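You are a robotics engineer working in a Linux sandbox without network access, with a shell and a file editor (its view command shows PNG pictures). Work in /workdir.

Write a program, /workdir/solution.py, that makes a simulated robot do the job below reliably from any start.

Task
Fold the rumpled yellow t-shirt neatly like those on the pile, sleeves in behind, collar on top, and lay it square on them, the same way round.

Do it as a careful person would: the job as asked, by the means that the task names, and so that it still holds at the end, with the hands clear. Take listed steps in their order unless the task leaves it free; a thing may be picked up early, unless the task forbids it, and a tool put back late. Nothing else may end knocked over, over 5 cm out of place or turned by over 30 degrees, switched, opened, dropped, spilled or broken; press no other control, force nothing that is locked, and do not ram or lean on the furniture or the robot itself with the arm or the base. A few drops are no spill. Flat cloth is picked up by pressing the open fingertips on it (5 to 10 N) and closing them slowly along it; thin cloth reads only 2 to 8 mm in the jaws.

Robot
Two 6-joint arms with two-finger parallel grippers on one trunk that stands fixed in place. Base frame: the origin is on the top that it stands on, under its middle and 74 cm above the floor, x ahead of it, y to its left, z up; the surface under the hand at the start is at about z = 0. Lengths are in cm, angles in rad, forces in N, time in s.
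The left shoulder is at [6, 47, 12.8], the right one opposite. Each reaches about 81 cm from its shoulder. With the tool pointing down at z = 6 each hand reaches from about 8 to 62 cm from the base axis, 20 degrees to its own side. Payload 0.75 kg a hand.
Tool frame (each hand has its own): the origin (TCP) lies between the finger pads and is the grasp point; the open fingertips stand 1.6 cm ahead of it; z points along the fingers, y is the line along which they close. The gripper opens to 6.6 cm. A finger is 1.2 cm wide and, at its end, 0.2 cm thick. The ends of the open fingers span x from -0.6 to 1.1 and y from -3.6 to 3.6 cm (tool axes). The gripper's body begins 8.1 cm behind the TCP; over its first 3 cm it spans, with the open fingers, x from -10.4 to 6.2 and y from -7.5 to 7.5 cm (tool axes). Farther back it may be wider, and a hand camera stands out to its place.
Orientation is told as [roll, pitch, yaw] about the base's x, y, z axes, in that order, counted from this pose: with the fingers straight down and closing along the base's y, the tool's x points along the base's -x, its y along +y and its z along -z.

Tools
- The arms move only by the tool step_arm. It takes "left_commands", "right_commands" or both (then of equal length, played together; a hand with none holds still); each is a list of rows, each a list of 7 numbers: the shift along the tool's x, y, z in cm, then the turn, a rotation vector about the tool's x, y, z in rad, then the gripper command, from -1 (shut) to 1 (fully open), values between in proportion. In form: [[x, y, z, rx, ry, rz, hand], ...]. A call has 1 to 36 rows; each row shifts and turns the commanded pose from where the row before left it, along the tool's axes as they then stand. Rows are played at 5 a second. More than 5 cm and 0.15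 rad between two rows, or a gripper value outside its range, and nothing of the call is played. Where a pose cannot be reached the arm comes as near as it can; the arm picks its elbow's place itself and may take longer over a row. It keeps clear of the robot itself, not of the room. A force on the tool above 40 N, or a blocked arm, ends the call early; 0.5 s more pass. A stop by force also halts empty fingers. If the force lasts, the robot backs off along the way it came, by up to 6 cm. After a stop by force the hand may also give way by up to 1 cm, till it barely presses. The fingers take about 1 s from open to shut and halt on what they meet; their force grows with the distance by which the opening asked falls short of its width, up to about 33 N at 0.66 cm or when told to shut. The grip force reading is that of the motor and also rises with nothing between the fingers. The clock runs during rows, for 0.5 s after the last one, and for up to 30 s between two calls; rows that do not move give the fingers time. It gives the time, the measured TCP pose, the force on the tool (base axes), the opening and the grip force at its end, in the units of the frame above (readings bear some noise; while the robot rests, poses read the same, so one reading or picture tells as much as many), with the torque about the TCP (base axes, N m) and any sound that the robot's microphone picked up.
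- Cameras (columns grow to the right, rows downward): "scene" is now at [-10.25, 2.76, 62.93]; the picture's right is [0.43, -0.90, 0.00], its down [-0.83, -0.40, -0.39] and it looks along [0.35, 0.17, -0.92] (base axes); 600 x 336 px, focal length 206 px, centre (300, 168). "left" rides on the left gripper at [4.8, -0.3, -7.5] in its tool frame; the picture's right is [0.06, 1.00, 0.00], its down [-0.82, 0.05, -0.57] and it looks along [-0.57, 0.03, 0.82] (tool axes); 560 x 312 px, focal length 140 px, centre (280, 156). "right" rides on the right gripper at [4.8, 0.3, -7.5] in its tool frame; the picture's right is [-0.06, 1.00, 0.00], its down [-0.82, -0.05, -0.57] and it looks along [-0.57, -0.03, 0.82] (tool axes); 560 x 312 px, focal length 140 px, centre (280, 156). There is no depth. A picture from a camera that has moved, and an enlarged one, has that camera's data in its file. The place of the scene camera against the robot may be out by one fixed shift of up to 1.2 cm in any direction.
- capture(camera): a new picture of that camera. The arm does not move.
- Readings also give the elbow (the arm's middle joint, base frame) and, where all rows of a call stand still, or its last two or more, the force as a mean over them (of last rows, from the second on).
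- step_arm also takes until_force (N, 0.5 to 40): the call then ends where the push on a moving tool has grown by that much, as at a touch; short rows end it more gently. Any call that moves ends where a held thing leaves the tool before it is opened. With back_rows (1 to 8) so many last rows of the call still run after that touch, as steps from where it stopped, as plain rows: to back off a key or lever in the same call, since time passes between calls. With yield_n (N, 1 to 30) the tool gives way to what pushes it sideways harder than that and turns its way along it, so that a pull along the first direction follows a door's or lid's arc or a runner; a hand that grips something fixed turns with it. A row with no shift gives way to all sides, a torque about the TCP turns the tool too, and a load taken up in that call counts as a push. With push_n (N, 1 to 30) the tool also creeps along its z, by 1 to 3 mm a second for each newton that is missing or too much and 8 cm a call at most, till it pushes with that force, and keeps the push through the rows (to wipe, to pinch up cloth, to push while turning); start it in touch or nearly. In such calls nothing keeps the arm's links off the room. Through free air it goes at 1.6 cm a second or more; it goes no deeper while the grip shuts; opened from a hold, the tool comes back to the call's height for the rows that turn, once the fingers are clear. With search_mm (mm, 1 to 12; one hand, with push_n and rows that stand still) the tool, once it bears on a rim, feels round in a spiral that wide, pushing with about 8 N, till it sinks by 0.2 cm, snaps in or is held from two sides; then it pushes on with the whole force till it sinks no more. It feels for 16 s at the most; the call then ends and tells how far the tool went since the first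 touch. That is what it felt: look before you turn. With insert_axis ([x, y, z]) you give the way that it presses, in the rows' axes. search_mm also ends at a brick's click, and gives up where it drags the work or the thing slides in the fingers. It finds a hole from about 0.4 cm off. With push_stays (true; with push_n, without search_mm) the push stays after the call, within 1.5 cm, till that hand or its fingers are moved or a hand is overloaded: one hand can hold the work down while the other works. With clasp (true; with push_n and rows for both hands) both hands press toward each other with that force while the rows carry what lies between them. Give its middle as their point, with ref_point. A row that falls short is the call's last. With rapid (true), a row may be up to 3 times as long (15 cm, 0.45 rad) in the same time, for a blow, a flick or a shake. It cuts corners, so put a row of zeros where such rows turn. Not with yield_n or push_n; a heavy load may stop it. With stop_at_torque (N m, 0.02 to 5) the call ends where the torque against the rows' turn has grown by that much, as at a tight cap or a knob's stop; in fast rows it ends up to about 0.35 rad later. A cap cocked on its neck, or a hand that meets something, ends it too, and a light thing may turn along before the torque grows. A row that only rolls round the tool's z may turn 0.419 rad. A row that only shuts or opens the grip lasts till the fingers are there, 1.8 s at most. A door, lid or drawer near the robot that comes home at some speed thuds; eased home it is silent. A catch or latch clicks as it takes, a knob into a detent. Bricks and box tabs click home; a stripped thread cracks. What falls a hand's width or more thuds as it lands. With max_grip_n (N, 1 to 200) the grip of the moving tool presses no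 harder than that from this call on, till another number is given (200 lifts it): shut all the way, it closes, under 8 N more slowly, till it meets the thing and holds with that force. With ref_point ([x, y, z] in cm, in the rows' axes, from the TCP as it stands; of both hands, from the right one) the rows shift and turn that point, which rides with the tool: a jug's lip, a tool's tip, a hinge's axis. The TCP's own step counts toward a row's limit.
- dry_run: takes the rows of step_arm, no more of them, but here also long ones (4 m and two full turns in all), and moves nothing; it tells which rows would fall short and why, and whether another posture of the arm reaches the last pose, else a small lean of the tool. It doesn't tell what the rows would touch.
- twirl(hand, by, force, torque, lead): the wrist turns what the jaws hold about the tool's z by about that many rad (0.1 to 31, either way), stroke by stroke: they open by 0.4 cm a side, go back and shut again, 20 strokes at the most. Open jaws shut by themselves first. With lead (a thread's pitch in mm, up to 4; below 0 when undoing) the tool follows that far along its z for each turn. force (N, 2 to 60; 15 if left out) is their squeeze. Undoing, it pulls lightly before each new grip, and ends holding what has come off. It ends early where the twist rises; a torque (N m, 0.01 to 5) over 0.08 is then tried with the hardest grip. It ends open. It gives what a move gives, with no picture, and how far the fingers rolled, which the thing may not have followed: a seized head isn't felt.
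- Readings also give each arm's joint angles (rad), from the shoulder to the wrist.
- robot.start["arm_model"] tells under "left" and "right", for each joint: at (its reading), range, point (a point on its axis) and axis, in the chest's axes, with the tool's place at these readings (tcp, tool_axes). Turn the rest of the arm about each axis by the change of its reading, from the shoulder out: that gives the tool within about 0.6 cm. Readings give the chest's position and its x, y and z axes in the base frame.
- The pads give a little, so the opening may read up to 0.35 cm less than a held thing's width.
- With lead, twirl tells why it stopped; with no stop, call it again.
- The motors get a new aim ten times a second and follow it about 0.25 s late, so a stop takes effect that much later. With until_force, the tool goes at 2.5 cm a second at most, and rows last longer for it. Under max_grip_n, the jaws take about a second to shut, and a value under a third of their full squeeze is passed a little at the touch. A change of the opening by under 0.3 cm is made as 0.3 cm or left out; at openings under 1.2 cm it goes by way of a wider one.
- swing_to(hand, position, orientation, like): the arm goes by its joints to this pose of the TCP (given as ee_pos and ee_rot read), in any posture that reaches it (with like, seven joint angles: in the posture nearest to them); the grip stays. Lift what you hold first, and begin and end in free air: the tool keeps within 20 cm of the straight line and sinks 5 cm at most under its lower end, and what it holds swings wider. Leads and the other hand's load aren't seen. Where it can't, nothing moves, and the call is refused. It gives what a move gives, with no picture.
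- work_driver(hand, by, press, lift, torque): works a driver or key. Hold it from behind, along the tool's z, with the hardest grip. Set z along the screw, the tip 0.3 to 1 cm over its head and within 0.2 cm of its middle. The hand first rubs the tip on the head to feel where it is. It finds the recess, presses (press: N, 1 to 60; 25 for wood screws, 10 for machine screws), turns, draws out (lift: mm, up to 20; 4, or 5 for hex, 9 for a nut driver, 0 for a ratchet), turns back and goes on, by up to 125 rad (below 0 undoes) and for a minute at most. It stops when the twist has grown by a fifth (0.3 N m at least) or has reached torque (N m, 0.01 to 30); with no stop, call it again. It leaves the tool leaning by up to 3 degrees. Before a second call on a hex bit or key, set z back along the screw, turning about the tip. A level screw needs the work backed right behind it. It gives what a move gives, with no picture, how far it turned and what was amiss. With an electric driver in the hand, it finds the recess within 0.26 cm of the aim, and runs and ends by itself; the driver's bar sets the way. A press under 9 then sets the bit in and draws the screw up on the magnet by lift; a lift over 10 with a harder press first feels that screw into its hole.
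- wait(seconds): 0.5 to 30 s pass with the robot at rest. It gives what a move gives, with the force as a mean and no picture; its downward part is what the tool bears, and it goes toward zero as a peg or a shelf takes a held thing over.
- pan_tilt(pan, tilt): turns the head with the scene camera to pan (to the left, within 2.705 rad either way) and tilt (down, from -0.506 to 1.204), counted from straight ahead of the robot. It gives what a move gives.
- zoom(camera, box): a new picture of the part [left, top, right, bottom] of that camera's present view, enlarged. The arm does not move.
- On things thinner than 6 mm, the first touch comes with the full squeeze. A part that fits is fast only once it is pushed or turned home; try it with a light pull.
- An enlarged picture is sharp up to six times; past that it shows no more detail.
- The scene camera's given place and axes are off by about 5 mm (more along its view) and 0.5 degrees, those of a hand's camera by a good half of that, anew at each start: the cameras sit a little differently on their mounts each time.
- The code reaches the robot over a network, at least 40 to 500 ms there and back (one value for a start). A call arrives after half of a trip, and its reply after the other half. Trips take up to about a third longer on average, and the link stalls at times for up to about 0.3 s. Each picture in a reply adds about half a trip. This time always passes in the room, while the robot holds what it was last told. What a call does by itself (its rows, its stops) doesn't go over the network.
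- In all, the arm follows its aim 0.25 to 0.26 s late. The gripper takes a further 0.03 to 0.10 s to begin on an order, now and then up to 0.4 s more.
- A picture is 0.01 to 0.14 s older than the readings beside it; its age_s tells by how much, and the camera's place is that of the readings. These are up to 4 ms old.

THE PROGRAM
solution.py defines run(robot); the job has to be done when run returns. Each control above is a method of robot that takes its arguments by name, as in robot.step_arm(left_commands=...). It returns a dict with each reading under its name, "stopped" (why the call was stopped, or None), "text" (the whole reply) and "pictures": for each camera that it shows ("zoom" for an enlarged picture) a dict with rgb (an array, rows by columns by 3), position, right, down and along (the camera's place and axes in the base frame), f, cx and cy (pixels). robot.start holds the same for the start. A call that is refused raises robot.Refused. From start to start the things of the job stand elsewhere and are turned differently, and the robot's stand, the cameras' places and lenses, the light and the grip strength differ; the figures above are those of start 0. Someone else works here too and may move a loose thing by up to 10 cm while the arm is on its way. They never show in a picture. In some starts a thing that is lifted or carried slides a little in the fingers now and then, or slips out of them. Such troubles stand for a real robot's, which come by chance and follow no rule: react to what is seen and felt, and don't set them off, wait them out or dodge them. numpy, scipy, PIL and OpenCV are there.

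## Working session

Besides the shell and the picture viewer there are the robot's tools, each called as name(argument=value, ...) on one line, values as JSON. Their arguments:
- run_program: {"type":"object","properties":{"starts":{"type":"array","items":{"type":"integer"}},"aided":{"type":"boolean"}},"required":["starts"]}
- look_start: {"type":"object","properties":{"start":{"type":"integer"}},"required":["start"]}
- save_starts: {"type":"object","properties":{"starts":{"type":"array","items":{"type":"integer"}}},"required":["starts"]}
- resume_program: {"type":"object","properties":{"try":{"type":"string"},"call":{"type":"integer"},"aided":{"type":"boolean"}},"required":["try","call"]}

Start 0 reads:
time: 0.0
left_ee_pos: [28.57, 34.55, 34.52]
left_ee_rot: [0.009, 0.015, 0.0]
left_ft_force: [-0.7, -0.5, -0.7]
left_wrist_torque: [0.0, -0.01, 0.05]
left_grip_width: 6.6
left_grasp_force: 0.1
left_joint angles: [0.504, -0.251, 0.0, 1.442, 0.0, 1.97, 0.504]
left_elbow: [4.49, 47.8, 43.3]
right_ee_pos: [39.49, -46.95, 20.2]
right_ee_rot: [-0.002, 0.019, -0.002]
right_ft_force: [0.0, 0.2, 0.0]
right_wrist_torque: [0.0, 0.03, 0.02]
right_grip_width: 6.6
right_grasp_force: 0.1
right_joint angles: [0.002, -0.065, 0.0, 1.733, -0.002, 1.492, 0.003]
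right_elbow: [10.01, -47.01, 43.12]
chest position: [-0.0, 0.01, 12.81]
chest axes: [[1.0, 0.0, 0.0], [0.0, 1.0, 0.0], [0.0, 0.0, 1.0]]
head pan, tilt: [0.447, 1.175]
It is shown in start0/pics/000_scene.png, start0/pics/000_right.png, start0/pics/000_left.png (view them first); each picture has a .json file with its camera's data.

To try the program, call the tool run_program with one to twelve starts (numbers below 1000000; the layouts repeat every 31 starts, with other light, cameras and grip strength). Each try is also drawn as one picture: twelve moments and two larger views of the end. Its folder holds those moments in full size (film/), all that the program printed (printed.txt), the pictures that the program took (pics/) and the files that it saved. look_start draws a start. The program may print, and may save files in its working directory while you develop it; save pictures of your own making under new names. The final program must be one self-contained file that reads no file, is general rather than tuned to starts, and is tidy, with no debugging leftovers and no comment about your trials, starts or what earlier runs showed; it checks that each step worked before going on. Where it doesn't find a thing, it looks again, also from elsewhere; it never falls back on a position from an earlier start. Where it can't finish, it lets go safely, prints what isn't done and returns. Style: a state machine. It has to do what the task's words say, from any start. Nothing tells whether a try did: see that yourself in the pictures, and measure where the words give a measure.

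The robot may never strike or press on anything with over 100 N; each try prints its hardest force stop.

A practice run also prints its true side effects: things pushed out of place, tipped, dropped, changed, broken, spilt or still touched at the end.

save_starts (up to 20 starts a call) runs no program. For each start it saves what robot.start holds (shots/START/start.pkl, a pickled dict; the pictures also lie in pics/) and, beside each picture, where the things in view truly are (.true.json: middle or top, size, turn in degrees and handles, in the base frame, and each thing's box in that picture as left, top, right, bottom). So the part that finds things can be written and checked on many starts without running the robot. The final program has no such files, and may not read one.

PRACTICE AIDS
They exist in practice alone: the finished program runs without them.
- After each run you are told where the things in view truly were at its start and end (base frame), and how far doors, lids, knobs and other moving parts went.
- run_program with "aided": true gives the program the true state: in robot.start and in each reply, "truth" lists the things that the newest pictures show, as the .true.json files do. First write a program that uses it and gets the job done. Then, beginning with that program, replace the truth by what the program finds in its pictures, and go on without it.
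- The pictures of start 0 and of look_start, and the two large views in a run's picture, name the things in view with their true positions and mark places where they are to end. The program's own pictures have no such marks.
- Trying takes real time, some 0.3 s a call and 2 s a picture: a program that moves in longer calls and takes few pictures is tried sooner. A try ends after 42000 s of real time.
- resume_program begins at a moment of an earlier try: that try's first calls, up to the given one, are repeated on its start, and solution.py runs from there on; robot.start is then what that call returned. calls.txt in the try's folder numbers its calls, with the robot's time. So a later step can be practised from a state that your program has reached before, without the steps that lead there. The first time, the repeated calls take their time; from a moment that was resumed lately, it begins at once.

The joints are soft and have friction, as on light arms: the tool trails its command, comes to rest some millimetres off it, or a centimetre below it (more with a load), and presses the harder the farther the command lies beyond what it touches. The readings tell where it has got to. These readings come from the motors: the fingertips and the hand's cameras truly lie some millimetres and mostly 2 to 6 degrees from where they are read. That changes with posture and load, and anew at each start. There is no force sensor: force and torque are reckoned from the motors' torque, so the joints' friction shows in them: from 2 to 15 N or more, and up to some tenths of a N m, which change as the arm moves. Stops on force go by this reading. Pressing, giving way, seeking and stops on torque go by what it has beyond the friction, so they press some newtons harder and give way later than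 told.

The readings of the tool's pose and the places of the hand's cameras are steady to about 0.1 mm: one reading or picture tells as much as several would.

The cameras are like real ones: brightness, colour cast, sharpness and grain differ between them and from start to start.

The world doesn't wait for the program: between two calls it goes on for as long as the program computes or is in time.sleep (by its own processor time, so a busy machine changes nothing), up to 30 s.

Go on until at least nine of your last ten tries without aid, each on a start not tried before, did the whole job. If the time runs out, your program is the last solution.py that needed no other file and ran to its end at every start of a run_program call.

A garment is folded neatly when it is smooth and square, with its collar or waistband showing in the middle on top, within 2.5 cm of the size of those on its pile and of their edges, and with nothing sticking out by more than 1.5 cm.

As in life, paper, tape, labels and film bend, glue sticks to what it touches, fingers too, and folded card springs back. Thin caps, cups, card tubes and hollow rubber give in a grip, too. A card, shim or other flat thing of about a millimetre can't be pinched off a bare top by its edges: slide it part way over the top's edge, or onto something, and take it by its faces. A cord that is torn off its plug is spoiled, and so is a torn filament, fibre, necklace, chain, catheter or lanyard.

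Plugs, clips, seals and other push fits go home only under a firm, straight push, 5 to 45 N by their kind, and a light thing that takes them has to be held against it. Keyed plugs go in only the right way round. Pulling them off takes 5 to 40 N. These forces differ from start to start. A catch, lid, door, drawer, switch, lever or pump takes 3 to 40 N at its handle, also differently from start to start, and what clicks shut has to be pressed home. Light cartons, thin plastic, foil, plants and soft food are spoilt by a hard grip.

```bash
cd /workdir; ls -laR . | head -50; cat start0/pics/*.json; nproc; free -g; python3 -V; pip list 2>/dev/null | head -50
```

```text
.:
total 16
drwxr-xr-x  4 agent agent 4096 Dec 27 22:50 .
drwxr-xr-x 22 root  root  4096 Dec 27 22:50 ..
drwxr-xr-x  2 agent agent 4096 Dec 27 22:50 pics
drwxr-xr-x  3 agent agent 4096 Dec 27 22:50 start0

./pics:
total 8
drwxr-xr-x 2 agent agent 4096 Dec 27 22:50 .
drwxr-xr-x 4 agent agent 4096 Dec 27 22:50 ..

./start0:
total 12
drwxr-xr-x 3 agent agent 4096 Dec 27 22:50 .
drwxr-xr-x 4 agent agent 4096 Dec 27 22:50 ..
drwxr-xr-x 2 agent agent 4096 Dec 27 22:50 pics

./start0/pics:
total 736
drwxr-xr-x 2 agent agent   4096 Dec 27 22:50 .
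drwxr-xr-x 3 agent agent   4096 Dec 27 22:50 ..
-rw-r--r-- 1 agent agent    195 Jan  1  1970 000_left.json
-rw-r--r-- 1 agent agent 217483 Jan  1  1970 000_left.png
-rw-r--r-- 1 agent agent    196 Jan  1  1970 000_right.json
-rw-r--r-- 1 agent agent 252455 Jan  1  1970 000_right.png
-rw-r--r-- 1 agent agent    194 Jan  1  1970 000_scene.json
-rw-r--r-- 1 agent agent 257407 Jan  1  1970 000_scene.png
{"position": [24.02, 34.28, 42.08], "right": [-0.0588, 0.9982, 0.0115], "down": [0.8251, 0.0422, 0.5635], "along": [0.5619, 0.0426, -0.8261], "f": 139.9, "cx": 280.0, "cy": 156.0, "age_s": 0.026}{"position": [34.84, -46.66, 27.81], "right": [0.0622, 0.9981, -0.0014], "down": [0.827, -0.0508, 0.5599], "along": [0.5587, -0.036, -0.8285], "f": 139.9, "cx": 280.0, "cy": 156.0, "age_s": 0.045}{"position": [-10.25, 2.76, 62.93], "right": [0.4324, -0.9017, 0.0], "down": [-0.8321, -0.399, -0.3852], "along": [0.3473, 0.1666, -0.9228], "f": 206.1, "cx": 300.0, "cy": 168.0, "age_s": 0.044}2
               total        used        free      shared  buff/cache   available
Mem:               3           0           3           0           0           3
Swap:              0           0           0
Python 3.13.15
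```

View /workdir/start0/pics/000_scene.png

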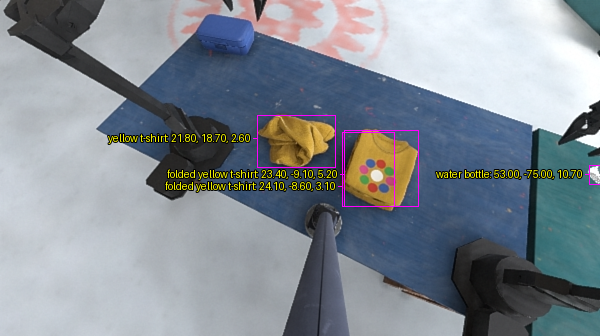

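View /workdir/start0/pics/000_left.png

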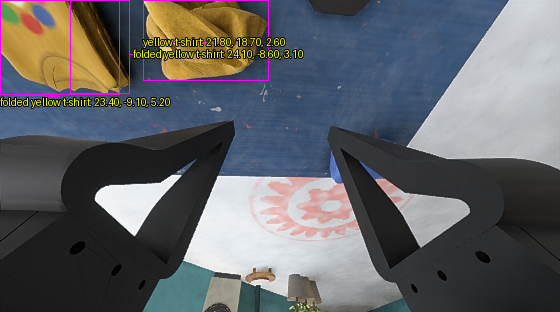

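View /workdir/start0/pics/000_right.png

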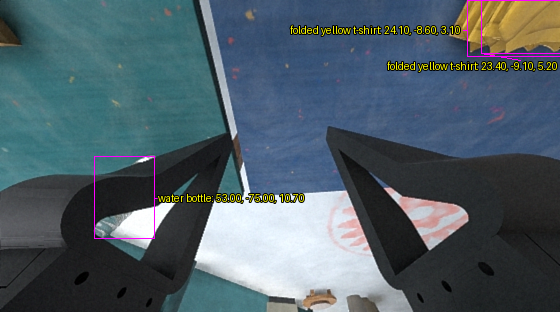

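save_starts(starts=[0,1,2,3,4,5,6,7,8,9,10,11,12,13,14,15])

```text
shots/0: start.pkl, pics/000_scene.true.json, pics/000_right.true.json, pics/000_left.true.json
shots/1: start.pkl, pics/000_scene.true.json, pics/000_right.true.json, pics/000_left.true.json
shots/2: start.pkl, pics/000_scene.true.json, pics/000_right.true.json, pics/000_left.true.json
shots/3: start.pkl, pics/000_scene.true.json, pics/000_right.true.json, pics/000_left.true.json
shots/4: start.pkl, pics/000_scene.true.json, pics/000_right.true.json, pics/000_left.true.json
shots/5: start.pkl, pics/000_scene.true.json, pics/000_right.true.json, pics/000_left.true.json
shots/6: start.pkl, pics/000_scene.true.json, pics/000_right.true.json, pics/000_left.true.json
shots/7: start.pkl, pics/000_scene.true.json, pics/000_right.true.json, pics/000_left.true.json
shots/8: start.pkl, pics/000_scene.true.json, pics/000_right.true.json, pics/000_left.true.json
shots/9: start.pkl, pics/000_scene.true.json, pics/000_right.true.json, pics/000_left.true.json
shots/10: start.pkl, pics/000_scene.true.json, pics/000_right.true.json, pics/000_left.true.json
shots/11: start.pkl, pics/000_scene.true.json, pics/000_right.true.json, pics/000_left.true.json
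shots/12: start.pkl, pics/000_scene.true.json, pics/000_right.true.json, pics/000_left.true.json
shots/13: start.pkl, pics/000_scene.true.json, pics/000_right.true.json, pics/000_left.true.json
shots/14: start.pkl, pics/000_scene.true.json, pics/000_right.true.json, pics/000_left.true.json
shots/15: start.pkl, pics/000_scene.true.json, pics/000_right.true.json, pics/000_left.true.json
```

save_starts(starts=[16,17,18,19,20,21,22,23,24,25,26,27,28,29,30])

```text
shots/16: start.pkl, pics/000_scene.true.json, pics/000_right.true.json, pics/000_left.true.json
shots/17: start.pkl, pics/000_scene.true.json, pics/000_right.true.json, pics/000_left.true.json
shots/18: start.pkl, pics/000_scene.true.json, pics/000_right.true.json, pics/000_left.true.json
shots/19: start.pkl, pics/000_scene.true.json, pics/000_right.true.json, pics/000_left.true.json
shots/20: start.pkl, pics/000_scene.true.json, pics/000_right.true.json, pics/000_left.true.json
shots/21: start.pkl, pics/000_scene.true.json, pics/000_right.true.json, pics/000_left.true.json
shots/22: start.pkl, pics/000_scene.true.json, pics/000_right.true.json, pics/000_left.true.json
shots/23: start.pkl, pics/000_scene.true.json, pics/000_right.true.json, pics/000_left.true.json
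shots/24: start.pkl, pics/000_scene.true.json, pics/000_right.true.json, pics/000_left.true.json
shots/25: start.pkl, pics/000_scene.true.json, pics/000_right.true.json, pics/000_left.true.json
shots/26: start.pkl, pics/000_scene.true.json, pics/000_right.true.json, pics/000_left.true.json
shots/27: start.pkl, pics/000_scene.true.json, pics/000_right.true.json, pics/000_left.true.json
shots/28: start.pkl, pics/000_scene.true.json, pics/000_right.true.json, pics/000_left.true.json
shots/29: start.pkl, pics/000_scene.true.json, pics/000_right.true.json, pics/000_left.true.json
shots/30: start.pkl, pics/000_scene.true.json, pics/000_right.true.json, pics/000_left.true.json
```

```bash
cd /workdir; mkdir -p dev view; cat > dev/mont.py <<'E'
import sys,cv2,numpy as np
def mont(ims,cols,w=None,labels=None):
    if w: ims=[cv2.resize(i,(w,int(round(i.shape[0]*w/i.shape[1]))),interpolation=cv2.INTER_AREA if i.shape[1]>w else cv2.INTER_CUBIC) for i in ims]
    H=max(i.shape[0] for i in ims);W=max(i.shape[1] for i in ims)
    rows=(len(ims)+cols-1)//cols
    out=np.zeros((rows*H,cols*W,3),np.uint8)
    for k,i in enumerate(ims):
        r,c=divmod(k,cols)
        out[r*H:r*H+i.shape[0],c*W:c*W+i.shape[1]]=i
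        if labels:
            cv2.putText(out,str(labels[k]),(c*W+3,r*H+14),0,0.45,(0,0,0),3)
            cv2.putText(out,str(labels[k]),(c*W+3,r*H+14),0,0.45,(255,255,255),1)
    return out
if __name__=='__main__':
    out,cols,w=sys.argv[1],int(sys.argv[2]),int(sys.argv[3])
    fs=sys.argv[4:]
    cv2.imwrite(out,mont([cv2.imread(f) for f in fs],cols,w,[f[-28:] for f in fs]))
E
python3 dev/mont.py view/a.png 4 480 $(for i in $(seq 0 15); do echo shots/$i/pics/000_scene.png; done)
python3 - <<'E'
import json,pickle
for s in range(16):
    d=pickle.load(open(f'shots/{s}/start.pkl','rb'))
    t=json.load(open(f'shots/{s}/pics/000_scene.true.json'))
    print(s,d['head pan, tilt'],d['pictures']['scene']['position'],d['pictures']['scene']['f'],d['arm_model']['left']['point'][1],d['chest position'])
    for th in t['things']:
        print('    ',th['name'],th['centre'],th.get('size',''),th.get('yaw',''),th.get('lies_open',''))
E
```

```text
0 [0.447, 1.175] [-10.25   2.76  62.93] 206.1 [6.0, 47.0, 0.0] [-0.0, 0.01, 12.81]
     yellow t-shirt [21.8, 18.7, 2.6]   0.24
     water bottle [53.0, -75.0, 10.7] [6.4, 6.4, 21.3] -78.0 
     folded yellow t-shirt [23.4, -9.1, 5.2] [18.9, 22.9, 2.1] -91.0 
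     folded yellow t-shirt [24.1, -8.6, 3.1] [18.9, 22.9, 2.1] -89.0 
1 [-0.764, 1.087] [-10.87  -4.92  63.51] 222.5 [6.0, 47.0, 0.0] [-0.02, -0.01, 12.79]
     yellow t-shirt [17.4, -13.9, 2.6]   0.24
     folded yellow t-shirt [11.2, 22.4, 5.2] [18.9, 22.9, 2.1] 106.0 
2 [0.883, 0.993] [-11.02   6.07  64.22] 214.5 [6.0, 47.0, 0.0] [0.01, -0.0, 12.8]
     yellow t-shirt [17.7, 20.9, 2.6]   0.24
     lunch box lid [52.7, 61.9, 6.7]   
     water bottle [53.0, -80.0, 10.7] [6.4, 6.4, 21.3] -78.0 
     folded yellow t-shirt [22.8, -16.9, 5.2] [18.9, 22.9, 2.1] -86.0 
     folded yellow t-shirt [23.6, -16.0, 3.1] [18.9, 22.9, 2.1] -85.0 
     folded yellow t-shirt [23.1, -16.8, 1.0] [18.9, 22.9, 2.1] -88.0 
     lunch box [53.0, 62.0, 2.2] [21.0, 13.8, 4.3] -78.0 
3 [-0.34, 1.07] [-9.15 -2.44 63.64] 266.0 [6.0, 47.0, 0.0] [-0.0, 0.03, 12.8]
     yellow t-shirt [20.1, -18.6, 2.6]   0.24
     folded yellow t-shirt [13.4, 23.1, 5.2] [18.9, 22.9, 2.1] 90.0 
     folded yellow t-shirt [12.6, 22.6, 3.1] [18.9, 22.9, 2.1] 91.0 
     folded yellow t-shirt [13.4, 23.4, 1.0] [18.9, 22.9, 2.1] 88.0 
     blue paint bottle [32.0, 83.5, 2.4] [3.2, 3.2, 4.8] 30.0 
4 [0.515, 1.201] [-10.65   3.04  62.76] 230.8 [6.0, 47.0, 0.0] [-0.01, -0.0, 12.81]
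     yellow t-shirt [19.5, 13.5, 2.6]   0.24
     folded yellow t-shirt [23.5, -18.7, 5.2] [18.9, 22.9, 2.1] -112.0 
     folded yellow t-shirt [24.0, -18.4, 3.1] [18.9, 22.9, 2.1] -111.0 
     folded yellow t-shirt [23.3, -18.6, 1.0] [18.9, 22.9, 2.1] -113.0 
     lunch box lid [52.7, 56.9, 6.7]   
     water bottle [53.0, -85.0, 10.7] [6.4, 6.4, 21.3] -78.0 
     lunch box [53.0, 57.0, 2.2] [21.0, 13.8, 4.3] -78.0 
5 [0.342, 1.133] [-9.64  2.26 63.2 ] 262.2 [6.0, 47.0, 0.0] [0.01, 0.01, 12.79]
     yellow t-shirt [13.0, 19.6, 2.6]   0.24
     water bottle [53.0, -75.0, 10.7] [6.4, 6.4, 21.3] -78.0 
     folded yellow t-shirt [22.7, -22.1, 5.2] [18.9, 22.9, 2.1] -58.0 
     folded yellow t-shirt [22.8, -21.8, 3.1] [18.9, 22.9, 2.1] -56.0 
     folded yellow t-shirt [22.7, -22.6, 1.0] [18.9, 22.9, 2.1] -59.0 
     lunch box lid [52.7, 66.9, 6.7]   
     lunch box [53.0, 67.0, 2.2] [21.0, 13.8, 4.3] -78.0 
6 [0.396, 1.087] [-9.43  2.75 63.52] 238.4 [6.0, 47.0, 0.0] [-0.01, 0.01, 12.8]
     yellow t-shirt [22.7, 17.5, 2.6]   0.24
     lunch box lid [52.7, 61.9, 6.7]   
     folded yellow t-shirt [23.8, -20.0, 5.2] [18.9, 22.9, 2.1] -117.0 
     lunch box [53.0, 62.0, 2.2] [21.0, 13.8, 4.3] -78.0 
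     folded yellow t-shirt [24.3, -19.4, 3.1] [18.9, 22.9, 2.1] -116.0 
     water bottle [53.0, -80.0, 10.7] [6.4, 6.4, 21.3] -78.0 
     folded yellow t-shirt [23.5, -19.7, 1.0] [18.9, 22.9, 2.1] -119.0 
7 [0.337, 1.201] [-10.19   2.04  62.77] 213.0 [6.0, 47.0, 0.0] [0.02, -0.01, 12.79]
     yellow t-shirt [12.4, 14.7, 2.6]   0.24
     water bottle [48.0, -75.0, 10.7] [6.4, 6.4, 21.3] -78.0 
     lunch box lid [47.7, 66.9, 6.7]   
     folded yellow t-shirt [10.9, -20.9, 5.2] [18.9, 22.9, 2.1] -122.0 
     folded yellow t-shirt [11.4, -20.3, 3.1] [18.9, 22.9, 2.1] -121.0 
     folded yellow t-shirt [10.6, -20.6, 1.0] [18.9, 22.9, 2.1] -124.0 
     lunch box [48.0, 67.0, 2.2] [21.0, 13.8, 4.3] -78.0 
8 [0.6, 1.201] [-10.92   3.48  62.77] 210.6 [6.0, 47.0, 0.0] [0.0, 0.01, 12.81]
     yellow t-shirt [10.9, 16.4, 2.6]   0.24
     lunch box lid [47.7, 56.9, 6.7]   
     folded yellow t-shirt [23.0, -24.3, 5.2] [18.9, 22.9, 2.1] -114.0 
     folded yellow t-shirt [23.5, -23.9, 3.1] [18.9, 22.9, 2.1] -113.0 
     lunch box [48.0, 57.0, 2.2] [21.0, 13.8, 4.3] -78.0 
     folded yellow t-shirt [22.7, -24.0, 1.0] [18.9, 22.9, 2.1] -115.0 
     water bottle [48.0, -85.0, 10.7] [6.4, 6.4, 21.3] -78.0 
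9 [0.295, 1.101] [-9.3   2.03 63.42] 242.1 [6.0, 47.0, 0.0] [0.01, -0.02, 12.8]
     yellow t-shirt [12.2, 20.8, 2.6]   0.24
     folded yellow t-shirt [26.7, -23.2, 5.2] [18.9, 22.9, 2.1] -73.0 
     lunch box lid [52.7, 61.9, 6.7]   
     folded yellow t-shirt [27.1, -22.5, 3.1] [18.9, 22.9, 2.1] -72.0 
     folded yellow t-shirt [26.8, -23.0, 1.0] [18.9, 22.9, 2.1] -75.0 
     lunch box [53.0, 62.0, 2.2] [21.0, 13.8, 4.3] -78.0 
     water bottle [53.0, -80.0, 10.7] [6.4, 6.4, 21.3] -78.0 
10 [-0.986, 1.014] [-11.75  -6.43  64.06] 263.1 [6.0, 47.0, 0.0] [0.01, -0.01, 12.8]
     yellow t-shirt [17.9, -22.4, 2.6]   0.24
     folded yellow t-shirt [20.1, 16.8, 5.2] [18.9, 22.9, 2.1] 116.0 
     folded yellow t-shirt [19.9, 16.5, 3.1] [18.9, 22.9, 2.1] 117.0 
     folded yellow t-shirt [20.1, 17.3, 1.0] [18.9, 22.9, 2.1] 114.0 
     blue paint bottle [32.0, 83.5, 2.4] [3.2, 3.2, 4.8] 30.0 
11 [0.723, 1.035] [-10.34   4.98  63.9 ] 214.0 [6.0, 47.0, 0.0] [-0.01, -0.0, 12.79]
     yellow t-shirt [22.9, 12.5, 2.6]   0.24
     water bottle [53.0, -80.0, 10.7] [6.4, 6.4, 21.3] -78.0 
     folded yellow t-shirt [19.9, -13.5, 5.2] [18.9, 22.9, 2.1] -73.0 
     folded yellow t-shirt [20.3, -12.9, 3.1] [18.9, 22.9, 2.1] -72.0 
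     lunch box lid [52.7, 61.9, 6.7]   
     folded yellow t-shirt [20.0, -13.4, 1.0] [18.9, 22.9, 2.1] -74.0 
12 [0.737, 1.201] [-11.44   4.13  62.77] 212.5 [6.0, 47.0, 0.0] [0.0, -0.01, 12.79]
     yellow t-shirt [17.2, 20.6, 2.6]   0.24
     folded yellow t-shirt [30.0, -26.0, 5.2] [18.9, 22.9, 2.1] -102.0 
     folded yellow t-shirt [30.6, -26.3, 3.1] [18.9, 22.9, 2.1] -101.0 
     folded yellow t-shirt [29.9, -26.6, 1.0] [18.9, 22.9, 2.1] -104.0 
     lunch box lid [52.7, 61.9, 6.7]   
     water bottle [53.0, -80.0, 10.7] [6.4, 6.4, 21.3] -78.0 
     lunch box [53.0, 62.0, 2.2] [21.0, 13.8, 4.3] -78.0 
13 [0.175, 1.077] [-8.91  1.25 63.59] 260.1 [6.0, 47.0, 0.0] [0.01, 0.01, 12.8]
     yellow t-shirt [24.5, 3.7, 2.6]   0.24
     folded yellow t-shirt [28.6, -32.8, 5.2] [18.9, 22.9, 2.1] -57.0 
     folded yellow t-shirt [28.7, -32.5, 3.1] [18.9, 22.9, 2.1] -56.0 
     folded yellow t-shirt [28.6, -33.4, 1.0] [18.9, 22.9, 2.1] -59.0 
     lunch box lid [52.7, 51.9, 6.7]   
14 [0.157, 1.141] [-9.41  1.04 63.15] 211.2 [6.0, 47.0, 0.0] [0.01, -0.0, 12.8]
     yellow t-shirt [18.6, 8.4, 2.6]   0.24
     folded yellow t-shirt [29.6, -24.9, 5.2] [18.9, 22.9, 2.1] -82.0 
     folded yellow t-shirt [30.3, -23.8, 3.1] [18.9, 22.9, 2.1] -81.0 
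     folded yellow t-shirt [29.8, -24.5, 1.0] [18.9, 22.9, 2.1] -83.0 
15 [0.602, 1.159] [-10.63   3.69  63.03] 236.3 [6.0, 47.0, 0.0] [0.01, 0.01, 12.79]
     yellow t-shirt [18.9, 8.7, 2.6]   0.24
     folded yellow t-shirt [14.0, -22.6, 5.2] [18.9, 22.9, 2.1] -88.0 
     folded yellow t-shirt [14.7, -21.9, 3.1] [18.9, 22.9, 2.1] -87.0 
     lunch box lid [52.7, 51.9, 6.7]   
     folded yellow t-shirt [14.1, -22.8, 1.0] [18.9, 22.9, 2.1] -90.0 
     lunch box [53.0, 52.0, 2.2] [21.0, 13.8, 4.3] -78.0 
```

View /workdir/view/a.png

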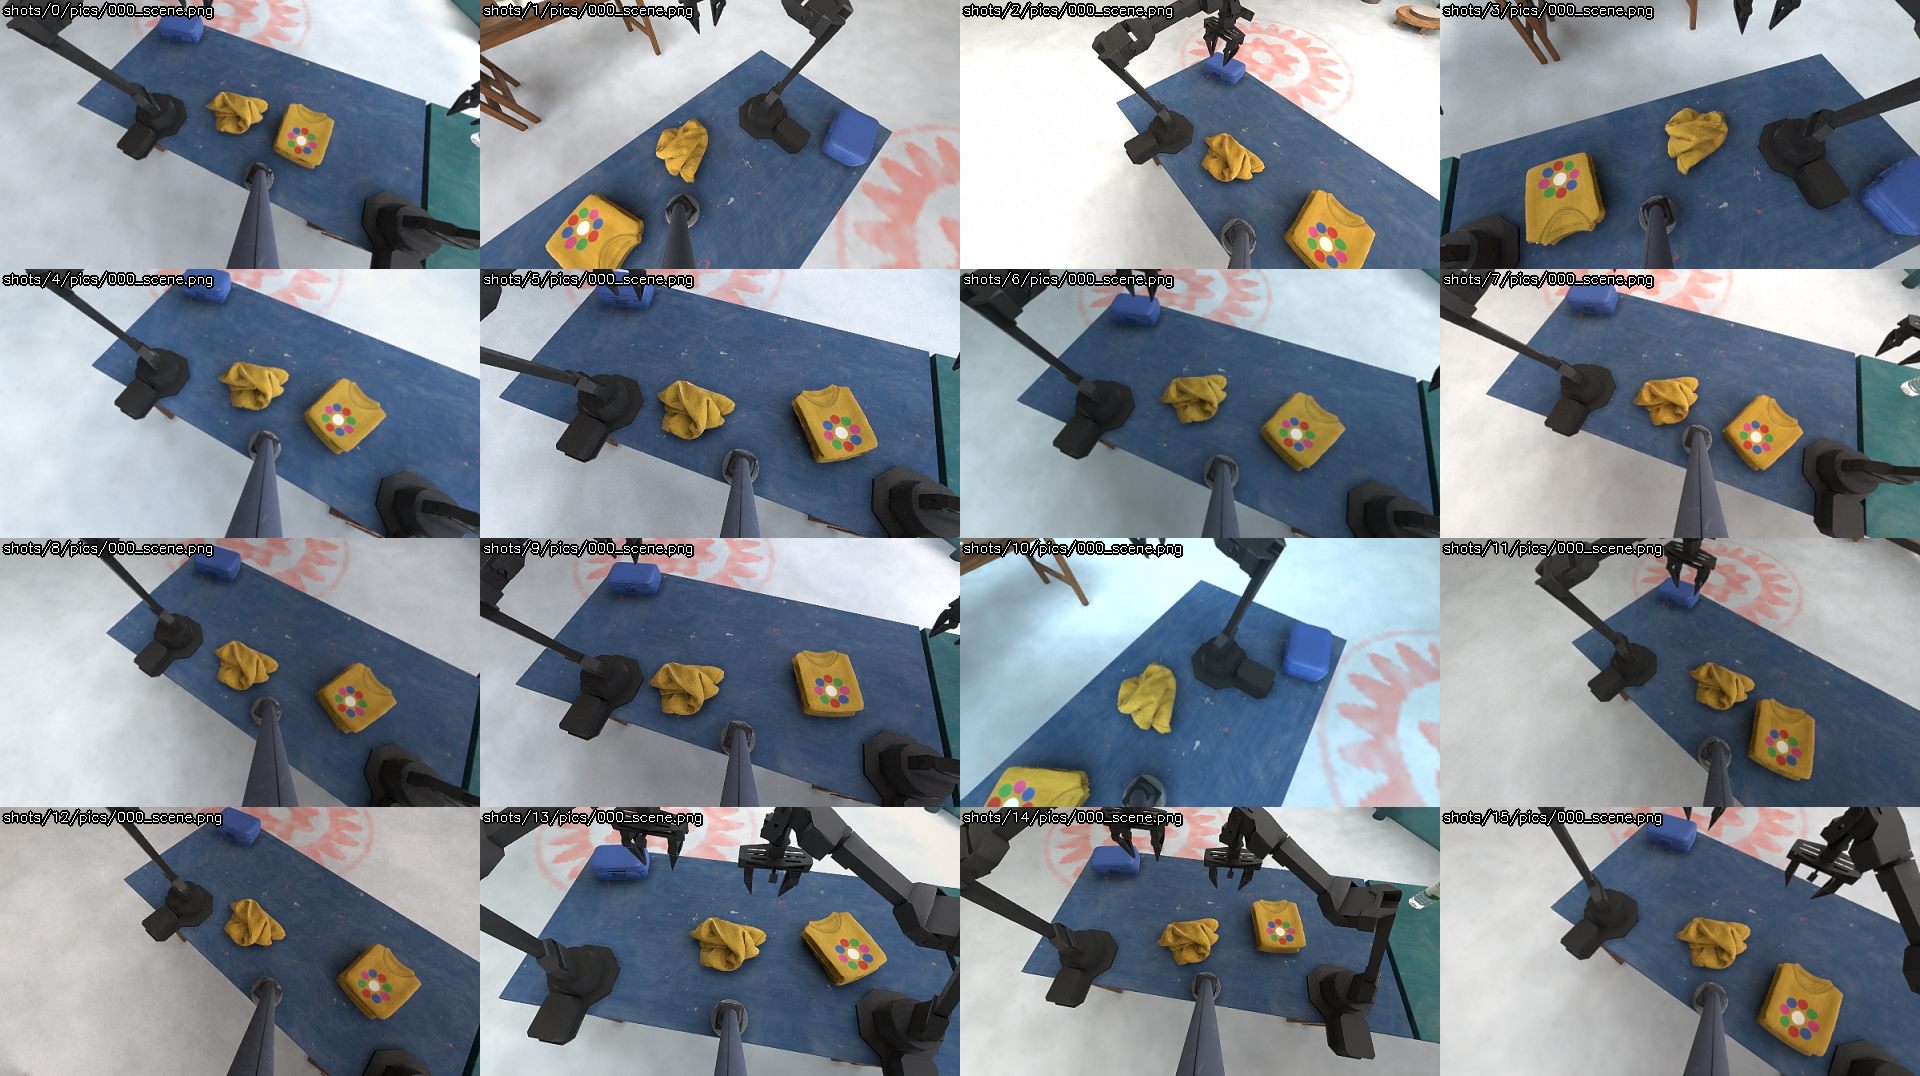

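```bash
cd /workdir; python3 dev/mont.py view/a.png 4 420 $(for i in $(seq 16 30); do echo shots/$i/pics/000_scene.png; done)
python3 - <<'E'
import json,pickle,numpy as np
for s in range(31):
    d=pickle.load(open(f'shots/{s}/start.pkl','rb'))
    T={}
    for c in ('scene','left','right'):
        for th in json.load(open(f'shots/{s}/pics/000_{c}.true.json'))['things']:
            T[th['name']+str(round(th['centre'][2]))]=th
    sh=[t for t in T.values() if t['name']=='yellow t-shirt'][0]
    p=[t for t in T.values() if t['name'].startswith('folded')]
    p=max(p,key=lambda t:t['centre'][2]) if p else None
    c=np.array(sh['centre']);n=np.array(sh['neck'])-c
    print(s,'shirt',sh['centre'][:2],'neckdir %.0f'%np.degrees(np.arctan2(n[1],n[0])),'pile',p and (p['centre'],p['yaw']),[ (t['name'][:7],t['centre'][:2]) for t in T.values() if 'shirt' not in t['name'] and 'lid' not in t['name']],d['left_ee_pos'],d['right_ee_pos'])
E
```

```text
0 shirt [21.8, 18.7] neckdir 87 pile ([23.4, -9.1, 5.2], -91.0) [('water b', [53.0, -75.0])] [28.57, 34.55, 34.52] [39.49, -46.95, 20.2]
1 shirt [17.4, -13.9] neckdir -72 pile ([11.2, 22.4, 5.2], 106.0) [] [39.62, 47.03, 29.48] [32.67, -41.29, 30.23]
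2 shirt [17.7, 20.9] neckdir 79 pile ([22.8, -16.9, 5.2], -86.0) [('water b', [53.0, -80.0]), ('lunch b', [53.0, 62.0])] [29.79, 44.56, 28.6] [39.49, -47.09, 20.23]
3 shirt [20.1, -18.6] neckdir -82 pile ([13.4, 23.1, 5.2], 90.0) [('blue pa', [32.0, 83.5])] [39.44, 46.96, 20.19] [25.42, -33.31, 34.47]
4 shirt [19.5, 13.5] neckdir 92 pile ([23.5, -18.7, 5.2], -112.0) [('water b', [53.0, -85.0]), ('lunch b', [53.0, 57.0])] [31.57, 41.18, 34.4] [39.46, -46.97, 20.21]
5 shirt [13.0, 19.6] neckdir 70 pile ([22.7, -22.1, 5.2], -58.0) [('water b', [53.0, -75.0]), ('lunch b', [53.0, 67.0])] [30.22, 43.2, 25.08] [39.48, -46.9, 20.25]
6 shirt [22.7, 17.5] neckdir 104 pile ([23.8, -20.0, 5.2], -117.0) [('lunch b', [53.0, 62.0]), ('water b', [53.0, -80.0])] [37.26, 42.13, 25.71] [39.44, -47.09, 20.18]
7 shirt [12.4, 14.7] neckdir 100 pile ([10.9, -20.9, 5.2], -122.0) [('water b', [48.0, -75.0]), ('lunch b', [48.0, 67.0])] [32.84, 40.2, 31.89] [39.48, -47.01, 20.19]
8 shirt [10.9, 16.4] neckdir 79 pile ([23.0, -24.3, 5.2], -114.0) [('lunch b', [48.0, 57.0]), ('water b', [48.0, -85.0])] [35.94, 44.03, 29.87] [39.44, -46.92, 20.19]
9 shirt [12.2, 20.8] neckdir 85 pile ([26.7, -23.2, 5.2], -73.0) [('lunch b', [53.0, 62.0]), ('water b', [53.0, -80.0])] [36.28, 45.76, 27.31] [39.45, -46.97, 20.18]
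10 shirt [17.9, -22.4] neckdir -71 pile ([20.1, 16.8, 5.2], 116.0) [('blue pa', [32.0, 83.5])] [39.41, 46.93, 20.21] [31.82, -49.17, 33.32]
11 shirt [22.9, 12.5] neckdir 89 pile ([19.9, -13.5, 5.2], -73.0) [('water b', [53.0, -80.0])] [28.15, 36.55, 30.97] [39.46, -46.92, 20.19]
12 shirt [17.2, 20.6] neckdir 67 pile ([30.0, -26.0, 5.2], -102.0) [('water b', [53.0, -80.0]), ('lunch b', [53.0, 62.0])] [34.71, 45.76, 30.75] [39.5, -46.98, 20.21]
13 shirt [24.5, 3.7] neckdir 67 pile ([28.6, -32.8, 5.2], -57.0) [] [28.26, 21.37, 29.58] [28.41, -4.34, 24.7]
14 shirt [18.6, 8.4] neckdir 92 pile ([29.6, -24.9, 5.2], -82.0) [] [28.06, 21.73, 31.04] [28.7, -1.91, 22.54]
15 shirt [18.9, 8.7] neckdir 99 pile ([14.0, -22.6, 5.2], -88.0) [('lunch b', [53.0, 52.0])] [36.12, 28.63, 27.21] [34.83, -4.77, 22.57]
16 shirt [16.3, 6.2] neckdir 80 pile ([29.3, -32.1, 5.2], -109.0) [('water b', [53.0, -85.0])] [27.07, 32.01, 35.8] [39.46, -47.03, 20.2]
17 shirt [21.6, 4.9] neckdir 98 pile ([28.7, -29.3, 5.2], -120.0) [('lunch b', [53.0, 52.0])] [36.92, 33.32, 25.12] [28.71, -0.85, 22.62]
18 shirt [13.4, -14.2] neckdir -67 pile None [] [39.55, 47.19, 25.55] [30.8, -46.86, 26.29]
19 shirt [3.5, 21.2] neckdir 76 pile ([5.6, -21.7, 5.2], -96.0) [('lunch b', [43.0, 62.0]), ('water b', [43.0, -80.0])] [35.74, 40.15, 26.66] [39.48, -46.97, 20.25]
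20 shirt [18.8, 11.4] neckdir 83 pile ([26.3, -25.1, 5.2], -115.0) [('lunch b', [53.0, 52.0])] [34.17, 28.94, 22.86] [34.92, -3.42, 22.52]
21 shirt [2.4, 16.9] neckdir 98 pile ([10.8, -20.8, 5.2], -74.0) [('water b', [43.0, -75.0]), ('lunch b', [43.0, 67.0])] [28.88, 40.09, 29.68] [39.45, -47.04, 20.19]
22 shirt [15.9, 11.1] neckdir 75 pile ([18.1, -24.2, 5.2], -108.0) [('lunch b', [48.0, 57.0]), ('water b', [48.0, -85.0])] [26.97, 38.01, 28.14] [39.44, -46.97, 20.21]
23 shirt [20.3, -19.2] neckdir -66 pile ([23.3, 7.8, 5.2], 89.0) [('blue pa', [32.0, 83.5]), ('green p', [23.5, 83.5])] [39.45, 47.02, 20.21] [27.37, -38.31, 33.15]
24 shirt [18.5, 20.9] neckdir 97 pile ([13.9, -23.2, 5.2], -92.0) [('water b', [53.0, -80.0])] [26.45, 32.54, 33.59] [39.49, -47.04, 20.23]
25 shirt [7.6, 15.0] neckdir 97 pile ([24.6, -21.5, 5.2], -68.0) [('lunch b', [48.0, 57.0]), ('water b', [48.0, -85.0])] [31.59, 35.66, 30.23] [39.43, -46.99, 20.19]
26 shirt [10.3, 15.9] neckdir 91 pile ([10.7, -20.7, 5.2], -60.0) [('lunch b', [48.0, 57.0]), ('water b', [48.0, -85.0])] [33.23, 39.21, 31.35] [39.47, -46.99, 20.2]
27 shirt [16.4, 12.3] neckdir 98 pile ([17.5, -22.7, 5.2], -97.0) [('lunch b', [53.0, 52.0])] [36.68, 30.96, 22.85] [28.64, -2.27, 22.59]
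28 shirt [12.3, 13.6] neckdir 74 pile ([21.9, -14.8, 5.2], -65.0) [('water b', [48.0, -80.0]), ('lunch b', [48.0, 62.0])] [30.09, 40.41, 28.79] [39.47, -46.97, 20.22]
29 shirt [10.1, 14.0] neckdir 80 pile ([6.2, -21.8, 5.2], -89.0) [('lunch b', [48.0, 57.0]), ('water b', [48.0, -85.0])] [32.55, 50.06, 31.46] [39.47, -46.97, 20.19]
30 shirt [12.1, 11.6] neckdir 69 pile ([20.6, -18.9, 5.2], -120.0) [('water b', [48.0, -80.0]), ('lunch b', [48.0, 62.0])] [28.69, 44.17, 35.26] [39.51, -47.04, 20.21]
```

View /workdir/view/a.png

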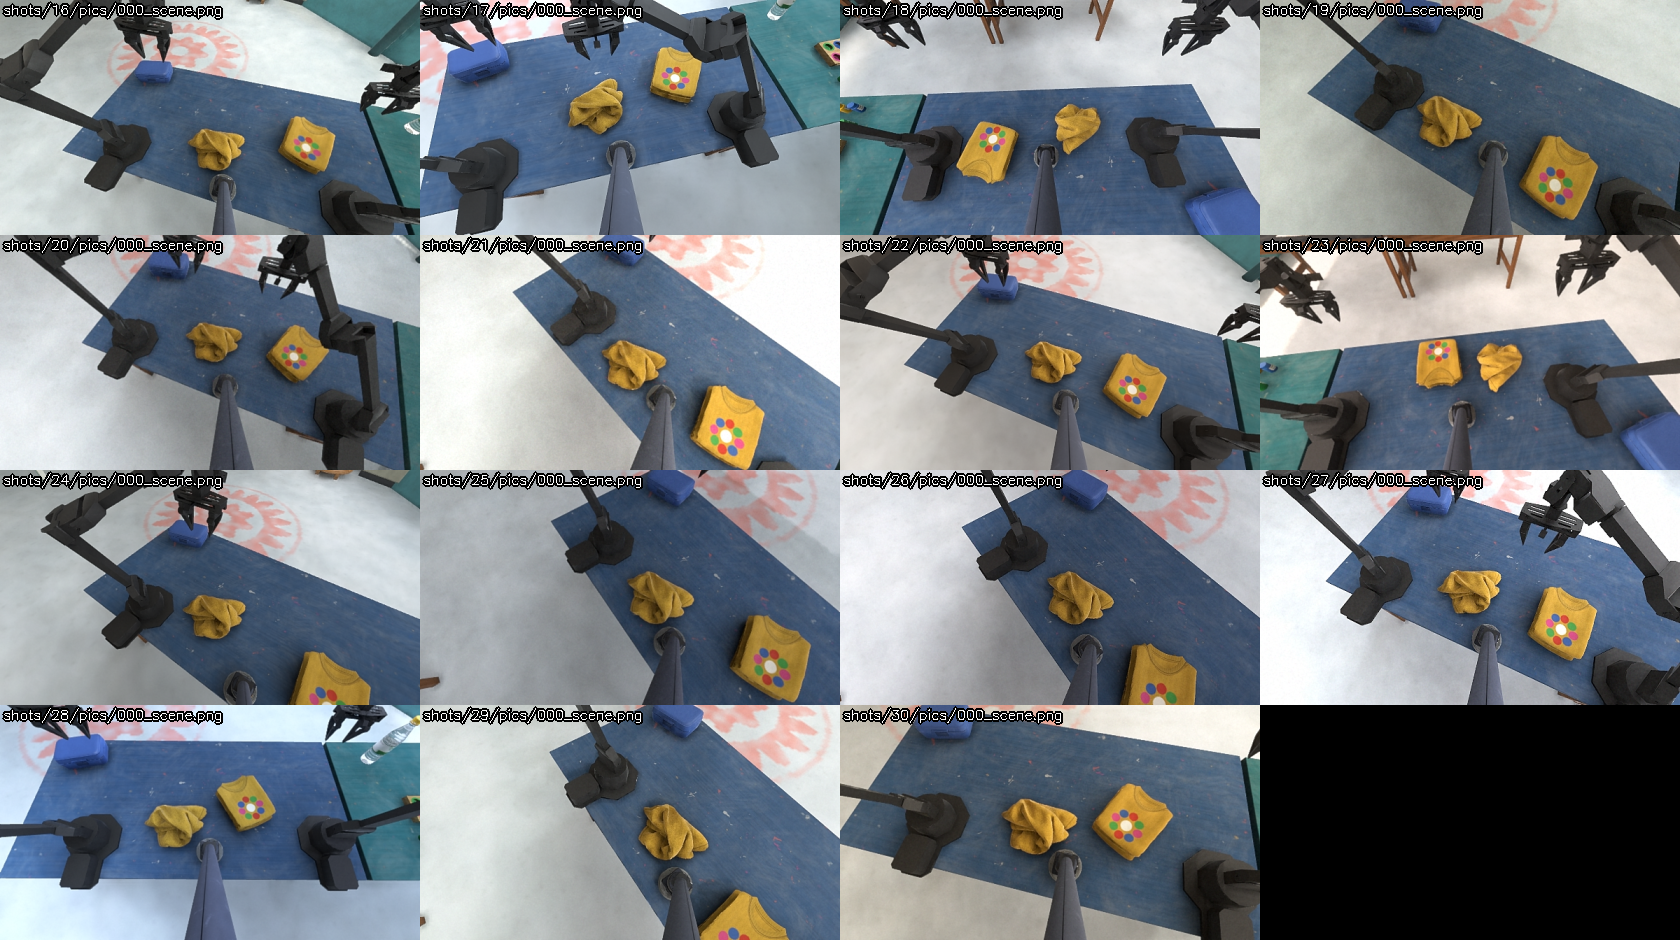

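```bash
cd /workdir; cat > solution.py <<'E'
import time, numpy as np, os
def run(robot):
    print(os.getcwd(), os.listdir('.'), os.path.exists('/workdir/dev'))
    print([a for a in dir(robot) if not a.startswith('_')])
    t=time.time()
    r=robot.pan_tilt(pan=0.0,tilt=1.2)
    print(time.time()-t, r['text'], list(r.keys()), list(r['pictures']))
    r=robot.capture(camera='scene'); print(time.time()-t, r['text'])
    p=r['pictures']['scene']
    def proj(P):
        d=np.array(P)-p['position']; z=d@p['along']
        return p['cx']+p['f']*(d@p['right'])/z, p['cy']+p['f']*(d@p['down'])/z
    print(r['truth'])
    for th in r['truth']:
        if 'shirt' in th['name']:
            u,v=proj(th['centre'])
            z=robot.zoom(camera='scene',box=[u-60,v-50,u+60,v+50])
            q=z['pictures']['zoom']
            print(time.time()-t,{k:(v if k!='rgb' else v.shape) for k,v in q.items()}, z['text'])
    r=robot.wait(seconds=5); print(time.time()-t, r['text'])
    r=robot.step_arm(left_commands=[[0,0,1,0,0,0,1]]*10); print(time.time()-t, r['text'], list(r['pictures']))
    r=robot.dry_run(left_commands=[[0,0,10,0,0,0,1],[-40,0,0,0,0,0,1]]); print(time.time()-t, r)
E
```

```text
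(no output)
```

run_program(starts=[0], aided=true)

```text
start 0: the program ran to its end; ended at 10 s after 8 calls; force stops 0; side effects: none; picture: runs/003_start0/film.png
truly, at the start (base frame, cm): yellow t-shirt middle [21.8, 18.7, 2.6], its own corners (two of the hem, then the upper outer ends) [[23.5, 18.0, 0.1], [20.5, 23.9, 0.1], [18.6, 27.7, 0.5], [27.9, 11.0, 0.1]], the middle of its top edge [22.5, 30.2, 0.1], 24% lying open; water bottle middle [53.0, -75.0, 10.7], turned -78.0 degrees; folded yellow t-shirt middle [23.4, -9.1, 5.2], turned -91.0 degrees; folded yellow t-shirt middle [24.1, -8.6, 3.1], turned -89.0 degrees
truly, at the end (base frame, cm): yellow t-shirt middle [21.8, 18.7, 2.6], its own corners (two of the hem, then the upper outer ends) [[23.5, 18.0, 0.1], [20.5, 23.9, 0.1], [18.6, 27.7, 0.5], [27.9, 11.0, 0.1]], the middle of its top edge [22.5, 30.2, 0.1], 24% lying open; lid middle [53.0, -75.0, 21.0], turned -78.0 degrees; water bottle middle [53.0, -75.0, 10.7], turned -78.0 degrees; folded yellow t-shirt middle [23.4, -9.1, 5.2], turned -91.0 degrees; lunch box lid middle [52.7, 66.9, 6.7], turned to -0.0 degrees (shut 0.0, open 105.0); folded yellow t-shirt middle [24.1, -8.6, 3.1], turned -89.0 degrees
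truly, parts that move: lunch box lid turns from 0 (shut) to 105 (open) degrees: -0 at the start, -0 to -0 on the way, -0 at the end
, 0.02]
right_grip_width: 6.6
right_grasp_force: 0.1
right_joint angles: [0.003, -0.065, 0.0, 1.735, -0.002, 1.492, 0.003]
right_elbow: [10.01, -47.01, 43.12]
chest position: [-0.0, 0.01, 12.81]
chest axes: [[1.0, 0.0, 0.0], [0.0, 1.0, 0.0], [0.0, 0.0, 1.0]]
head pan, tilt: [0.0, 1.201]
14.564220428466797 time: 9.9
left_ee_pos: [28.6, 34.56, 24.39]
left_ee_rot: [0.012, 0.021, -0.002]
left_ft_force: [4.0, -2.9, 2.9]
left_wrist_torque: [0.05, 0.09, 0.03]
left_grip_width: 6.6
left_grasp_force: 0.1
left_joint angles: [0.503, -0.316, 0.0, 1.847, 0.0, 1.635, 0.501]
left_elbow: [2.8, 48.81, 43.2]
right_ee_pos: [39.46, -46.93, 20.18]
right_ee_rot: [-0.002, 0.019, -0.002]
right_ft_force: [1.3, 0.9, 1.5]
right_wrist_torque: [-0.01, 0.02, 0.02]
right_grip_width: 6.6
right_grasp_force: 0.1
right_joint angles: [0.003, -0.065, 0.0, 1.735, -0.002, 1.492, 0.003]
right_elbow: [10.01, -47.01, 43.12]
left joints allow a turn about the tool's z of: [3.491, -2.443]
chest position: [-0.0, 0.01, 12.81]
chest axes: [[1.0, 0.0, 0.0], [0.0, 1.0, 0.0], [0.0, 0.0, 1.0]]
head pan, tilt: [0.0, 1.201] []
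14.8078453540802 {'stopped': None, 'text': 'left hand would fall short: row 2 (row 2: the arm is stretched; short by 7.4 cm and 0.0 rad; no clear posture reaches the last pose from here)', 'left hand would fall short': 'row 2 (row 2: the arm is stretched; short by 7.4 cm and 0.0 rad; no clear posture reaches the last pose from here)', 'truth': [{'name': 'yellow t-shirt', 'centre': [21.8, 18.7, 2.6], 'corners': [[31.1, 9.0, 0.7], [25.9, 29.4, 0.8], [10.9, 23.0, 0.5], [15.0, 11.3, 3.1]], 'top_z': 7.3, 'own_corners': [[23.5, 18.0, 0.1], [20.5, 23.9, 0.1], [18.6, 27.7, 0.5], [27.9, 11.0, 0.1]], 'lies_open': 0.24, 'neck': [22.5, 30.2, 0.1]}, {'name': 'lid', 'centre': [53.0, -75.0, 21.0], 'size': [3.2, 3.2, 1.3], 'yaw': -78.0, 'tilt': 0, 'foot_top_z': [20.4, 21.7]}, {'name': 'water bottle', 'centre': [53.0, -75.0, 10.7], 'size': [6.4, 6.4, 21.3], 'yaw': -78.0, 'tilt': 0, 'foot_top_z': [0.0, 21.3]}, {'name': 'folded yellow t-shirt', 'centre': [23.4, -9.1, 5.2], 'size': [18.9, 22.9, 2.1], 'yaw': -91.0, 'tilt': 0, 'foot_top_z': [4.2, 6.2]}, {'name': 'lunch box lid', 'centre': [52.7, 66.9, 6.7], 'handles': [[46.0, 65.5, 5.1]], 'moves': 'turns', 'axis': [-0.21, 0.98, 0.0], 'pivot': [59.9, 68.5, 4.5], 'now': -0.0, 'shut_open': [0.0, 105.0]}, {'name': 'folded yellow t-shirt', 'centre': [24.1, -8.6, 3.1], 'size': [18.9, 22.9, 2.1], 'yaw': -89.0, 'tilt': 0, 'foot_top_z': [1.8, 4.3]}], 'pictures': {}}
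```

```bash
cd /workdir; ls -R runs; head -c 900 runs/003_start0/printed.txt; echo; grep -E '^[0-9]+\.[0-9]+ ' runs/003_start0/printed.txt | cut -c1-420; cat runs/003_start0/calls.txt
```

```text
runs:
003_start0

runs/003_start0:
calls.txt
film
film.png
pics
printed.txt
solution.py

runs/003_start0/film:
00_0s.png
01_0s.png
02_1s.png
03_1s.png
04_1s.png
05_1s.png
06_7s.png
07_7s.png
08_7s.png
09_7s.png
10_10s.png
11_10s.png

runs/003_start0/pics:
000_left.json
000_left.png
000_right.json
000_right.png
000_scene.json
000_scene.png
002_scene.json
002_scene.png
003_zoom.json
003_zoom.png
004_zoom.json
004_zoom.png
005_zoom.json
005_zoom.png
/workdir/runs/003_start0 ['.link', 'solution.py', 'printed.txt', 'pics'] True
['Refused', 'start']
1.7754201889038086 time: 1.4
left_ee_pos: [28.54, 34.56, 34.52]
left_ee_rot: [0.011, 0.017, 0.0]
left_ft_force: [-1.2, 1.5, -2.7]
left_wrist_torque: [-0.09, -0.05, -0.07]
left_grip_width: 6.6
left_grasp_force: 0.1
left_joint angles: [0.504, -0.251, 0.0, 1.442, 0.0, 1.972, 0.504]
left_elbow: [4.49, 47.8, 43.3]
right_ee_pos: [39.48, -46.94, 20.2]
right_ee_rot: [-0.002, 0.019, -0.002]
right_ft_force: [1.6, 0.1, 1.0]
right_wrist_torque: [0.02, 0.07, 0.04]
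right_grip_width: 6.6
right_grasp_force: 0.0
right_joint angles: [0.002, -0.065, 0.0, 1.733, -0.002, 1.492, 0.003]
right_elbow: [10.01, -47.01, 43.12]
chest position: [-0.0, 0.01, 12.81]
chest axes: [[1.0, 0.0, 0.0], [0.0, 1.0, 0.0], [0.0, 0.0, 1.0]]
head pan, tilt: [0.0, 1.201] ['stopped', 'text', 'time', 'left_ee_pos', 'left_ee_rot', 'left_f
1.7754201889038086 time: 1.4
2.670513868331909 taken
3.322167158126831 {'position': array([-9.85, -0.  , 62.77]), 'right': array([-1.e-04, -1.e+00,  0.e+00]), 'down': array([-9.322e-01,  1.000e-04, -3.620e-01]), 'along': array([ 0.362 ,  0.    , -0.9322]), 'f': 692.5, 'cx': 491.9, 'cy': 247.3, 'age_s': 0.033, 'rgb': (336, 600, 3)} 3.36 times; it has an f, cx and cy of its own
3.896697521209717 {'position': array([-9.85, -0.  , 62.77]), 'right': array([-1.e-04, -1.e+00,  0.e+00]), 'down': array([-9.322e-01,  1.000e-04, -3.620e-01]), 'along': array([ 0.362 ,  0.    , -0.9322]), 'f': 692.5, 'cx': 204.2, 'cy': 275.2, 'age_s': 0.033, 'rgb': (336, 600, 3)} 3.36 times; it has an f, cx and cy of its own
4.478271484375 {'position': array([-9.85, -0.  , 62.77]), 'right': array([-1.e-04, -1.e+00,  0.e+00]), 'down': array([-9.322e-01,  1.000e-04, -3.620e-01]), 'along': array([ 0.362 ,  0.    , -0.9322]), 'f': 692.5, 'cx': 212.3, 'cy': 270.5, 'age_s': 0.043, 'rgb': (336, 600, 3)} 3.36 times; it has an f, cx and cy of its own
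10.955590009689331 time: 7.3
14.564220428466797 time: 9.9
14.8078453540802 {'stopped': None, 'text': 'left hand would fall short: row 2 (row 2: the arm is stretched; short by 7.4 cm and 0.0 rad; no clear posture reaches the last pose from here)', 'left hand would fall short': 'row 2 (row 2: the arm is stretched; short by 7.4 cm and 0.0 rad; no clear posture reaches the last pose from here)', 'truth': [{'name': 'yellow t-shirt', 'centre': [21.8, 18.7, 2.6], 'corners': [[31.1
1 1.4 s pan_tilt
2 1.4 s capture
3 1.5 s zoom
4 1.6 s zoom
5 1.7 s zoom
6 7.3 s wait
7 9.9 s step_arm
8 10.0 s dry_run
```

```bash
cd /workdir; P=runs/003_start0/pics; python3 dev/mont.py view/a.png 2 800 $P/002_scene.png $P/003_zoom.png $P/004_zoom.png
```

```text
(no output)
```

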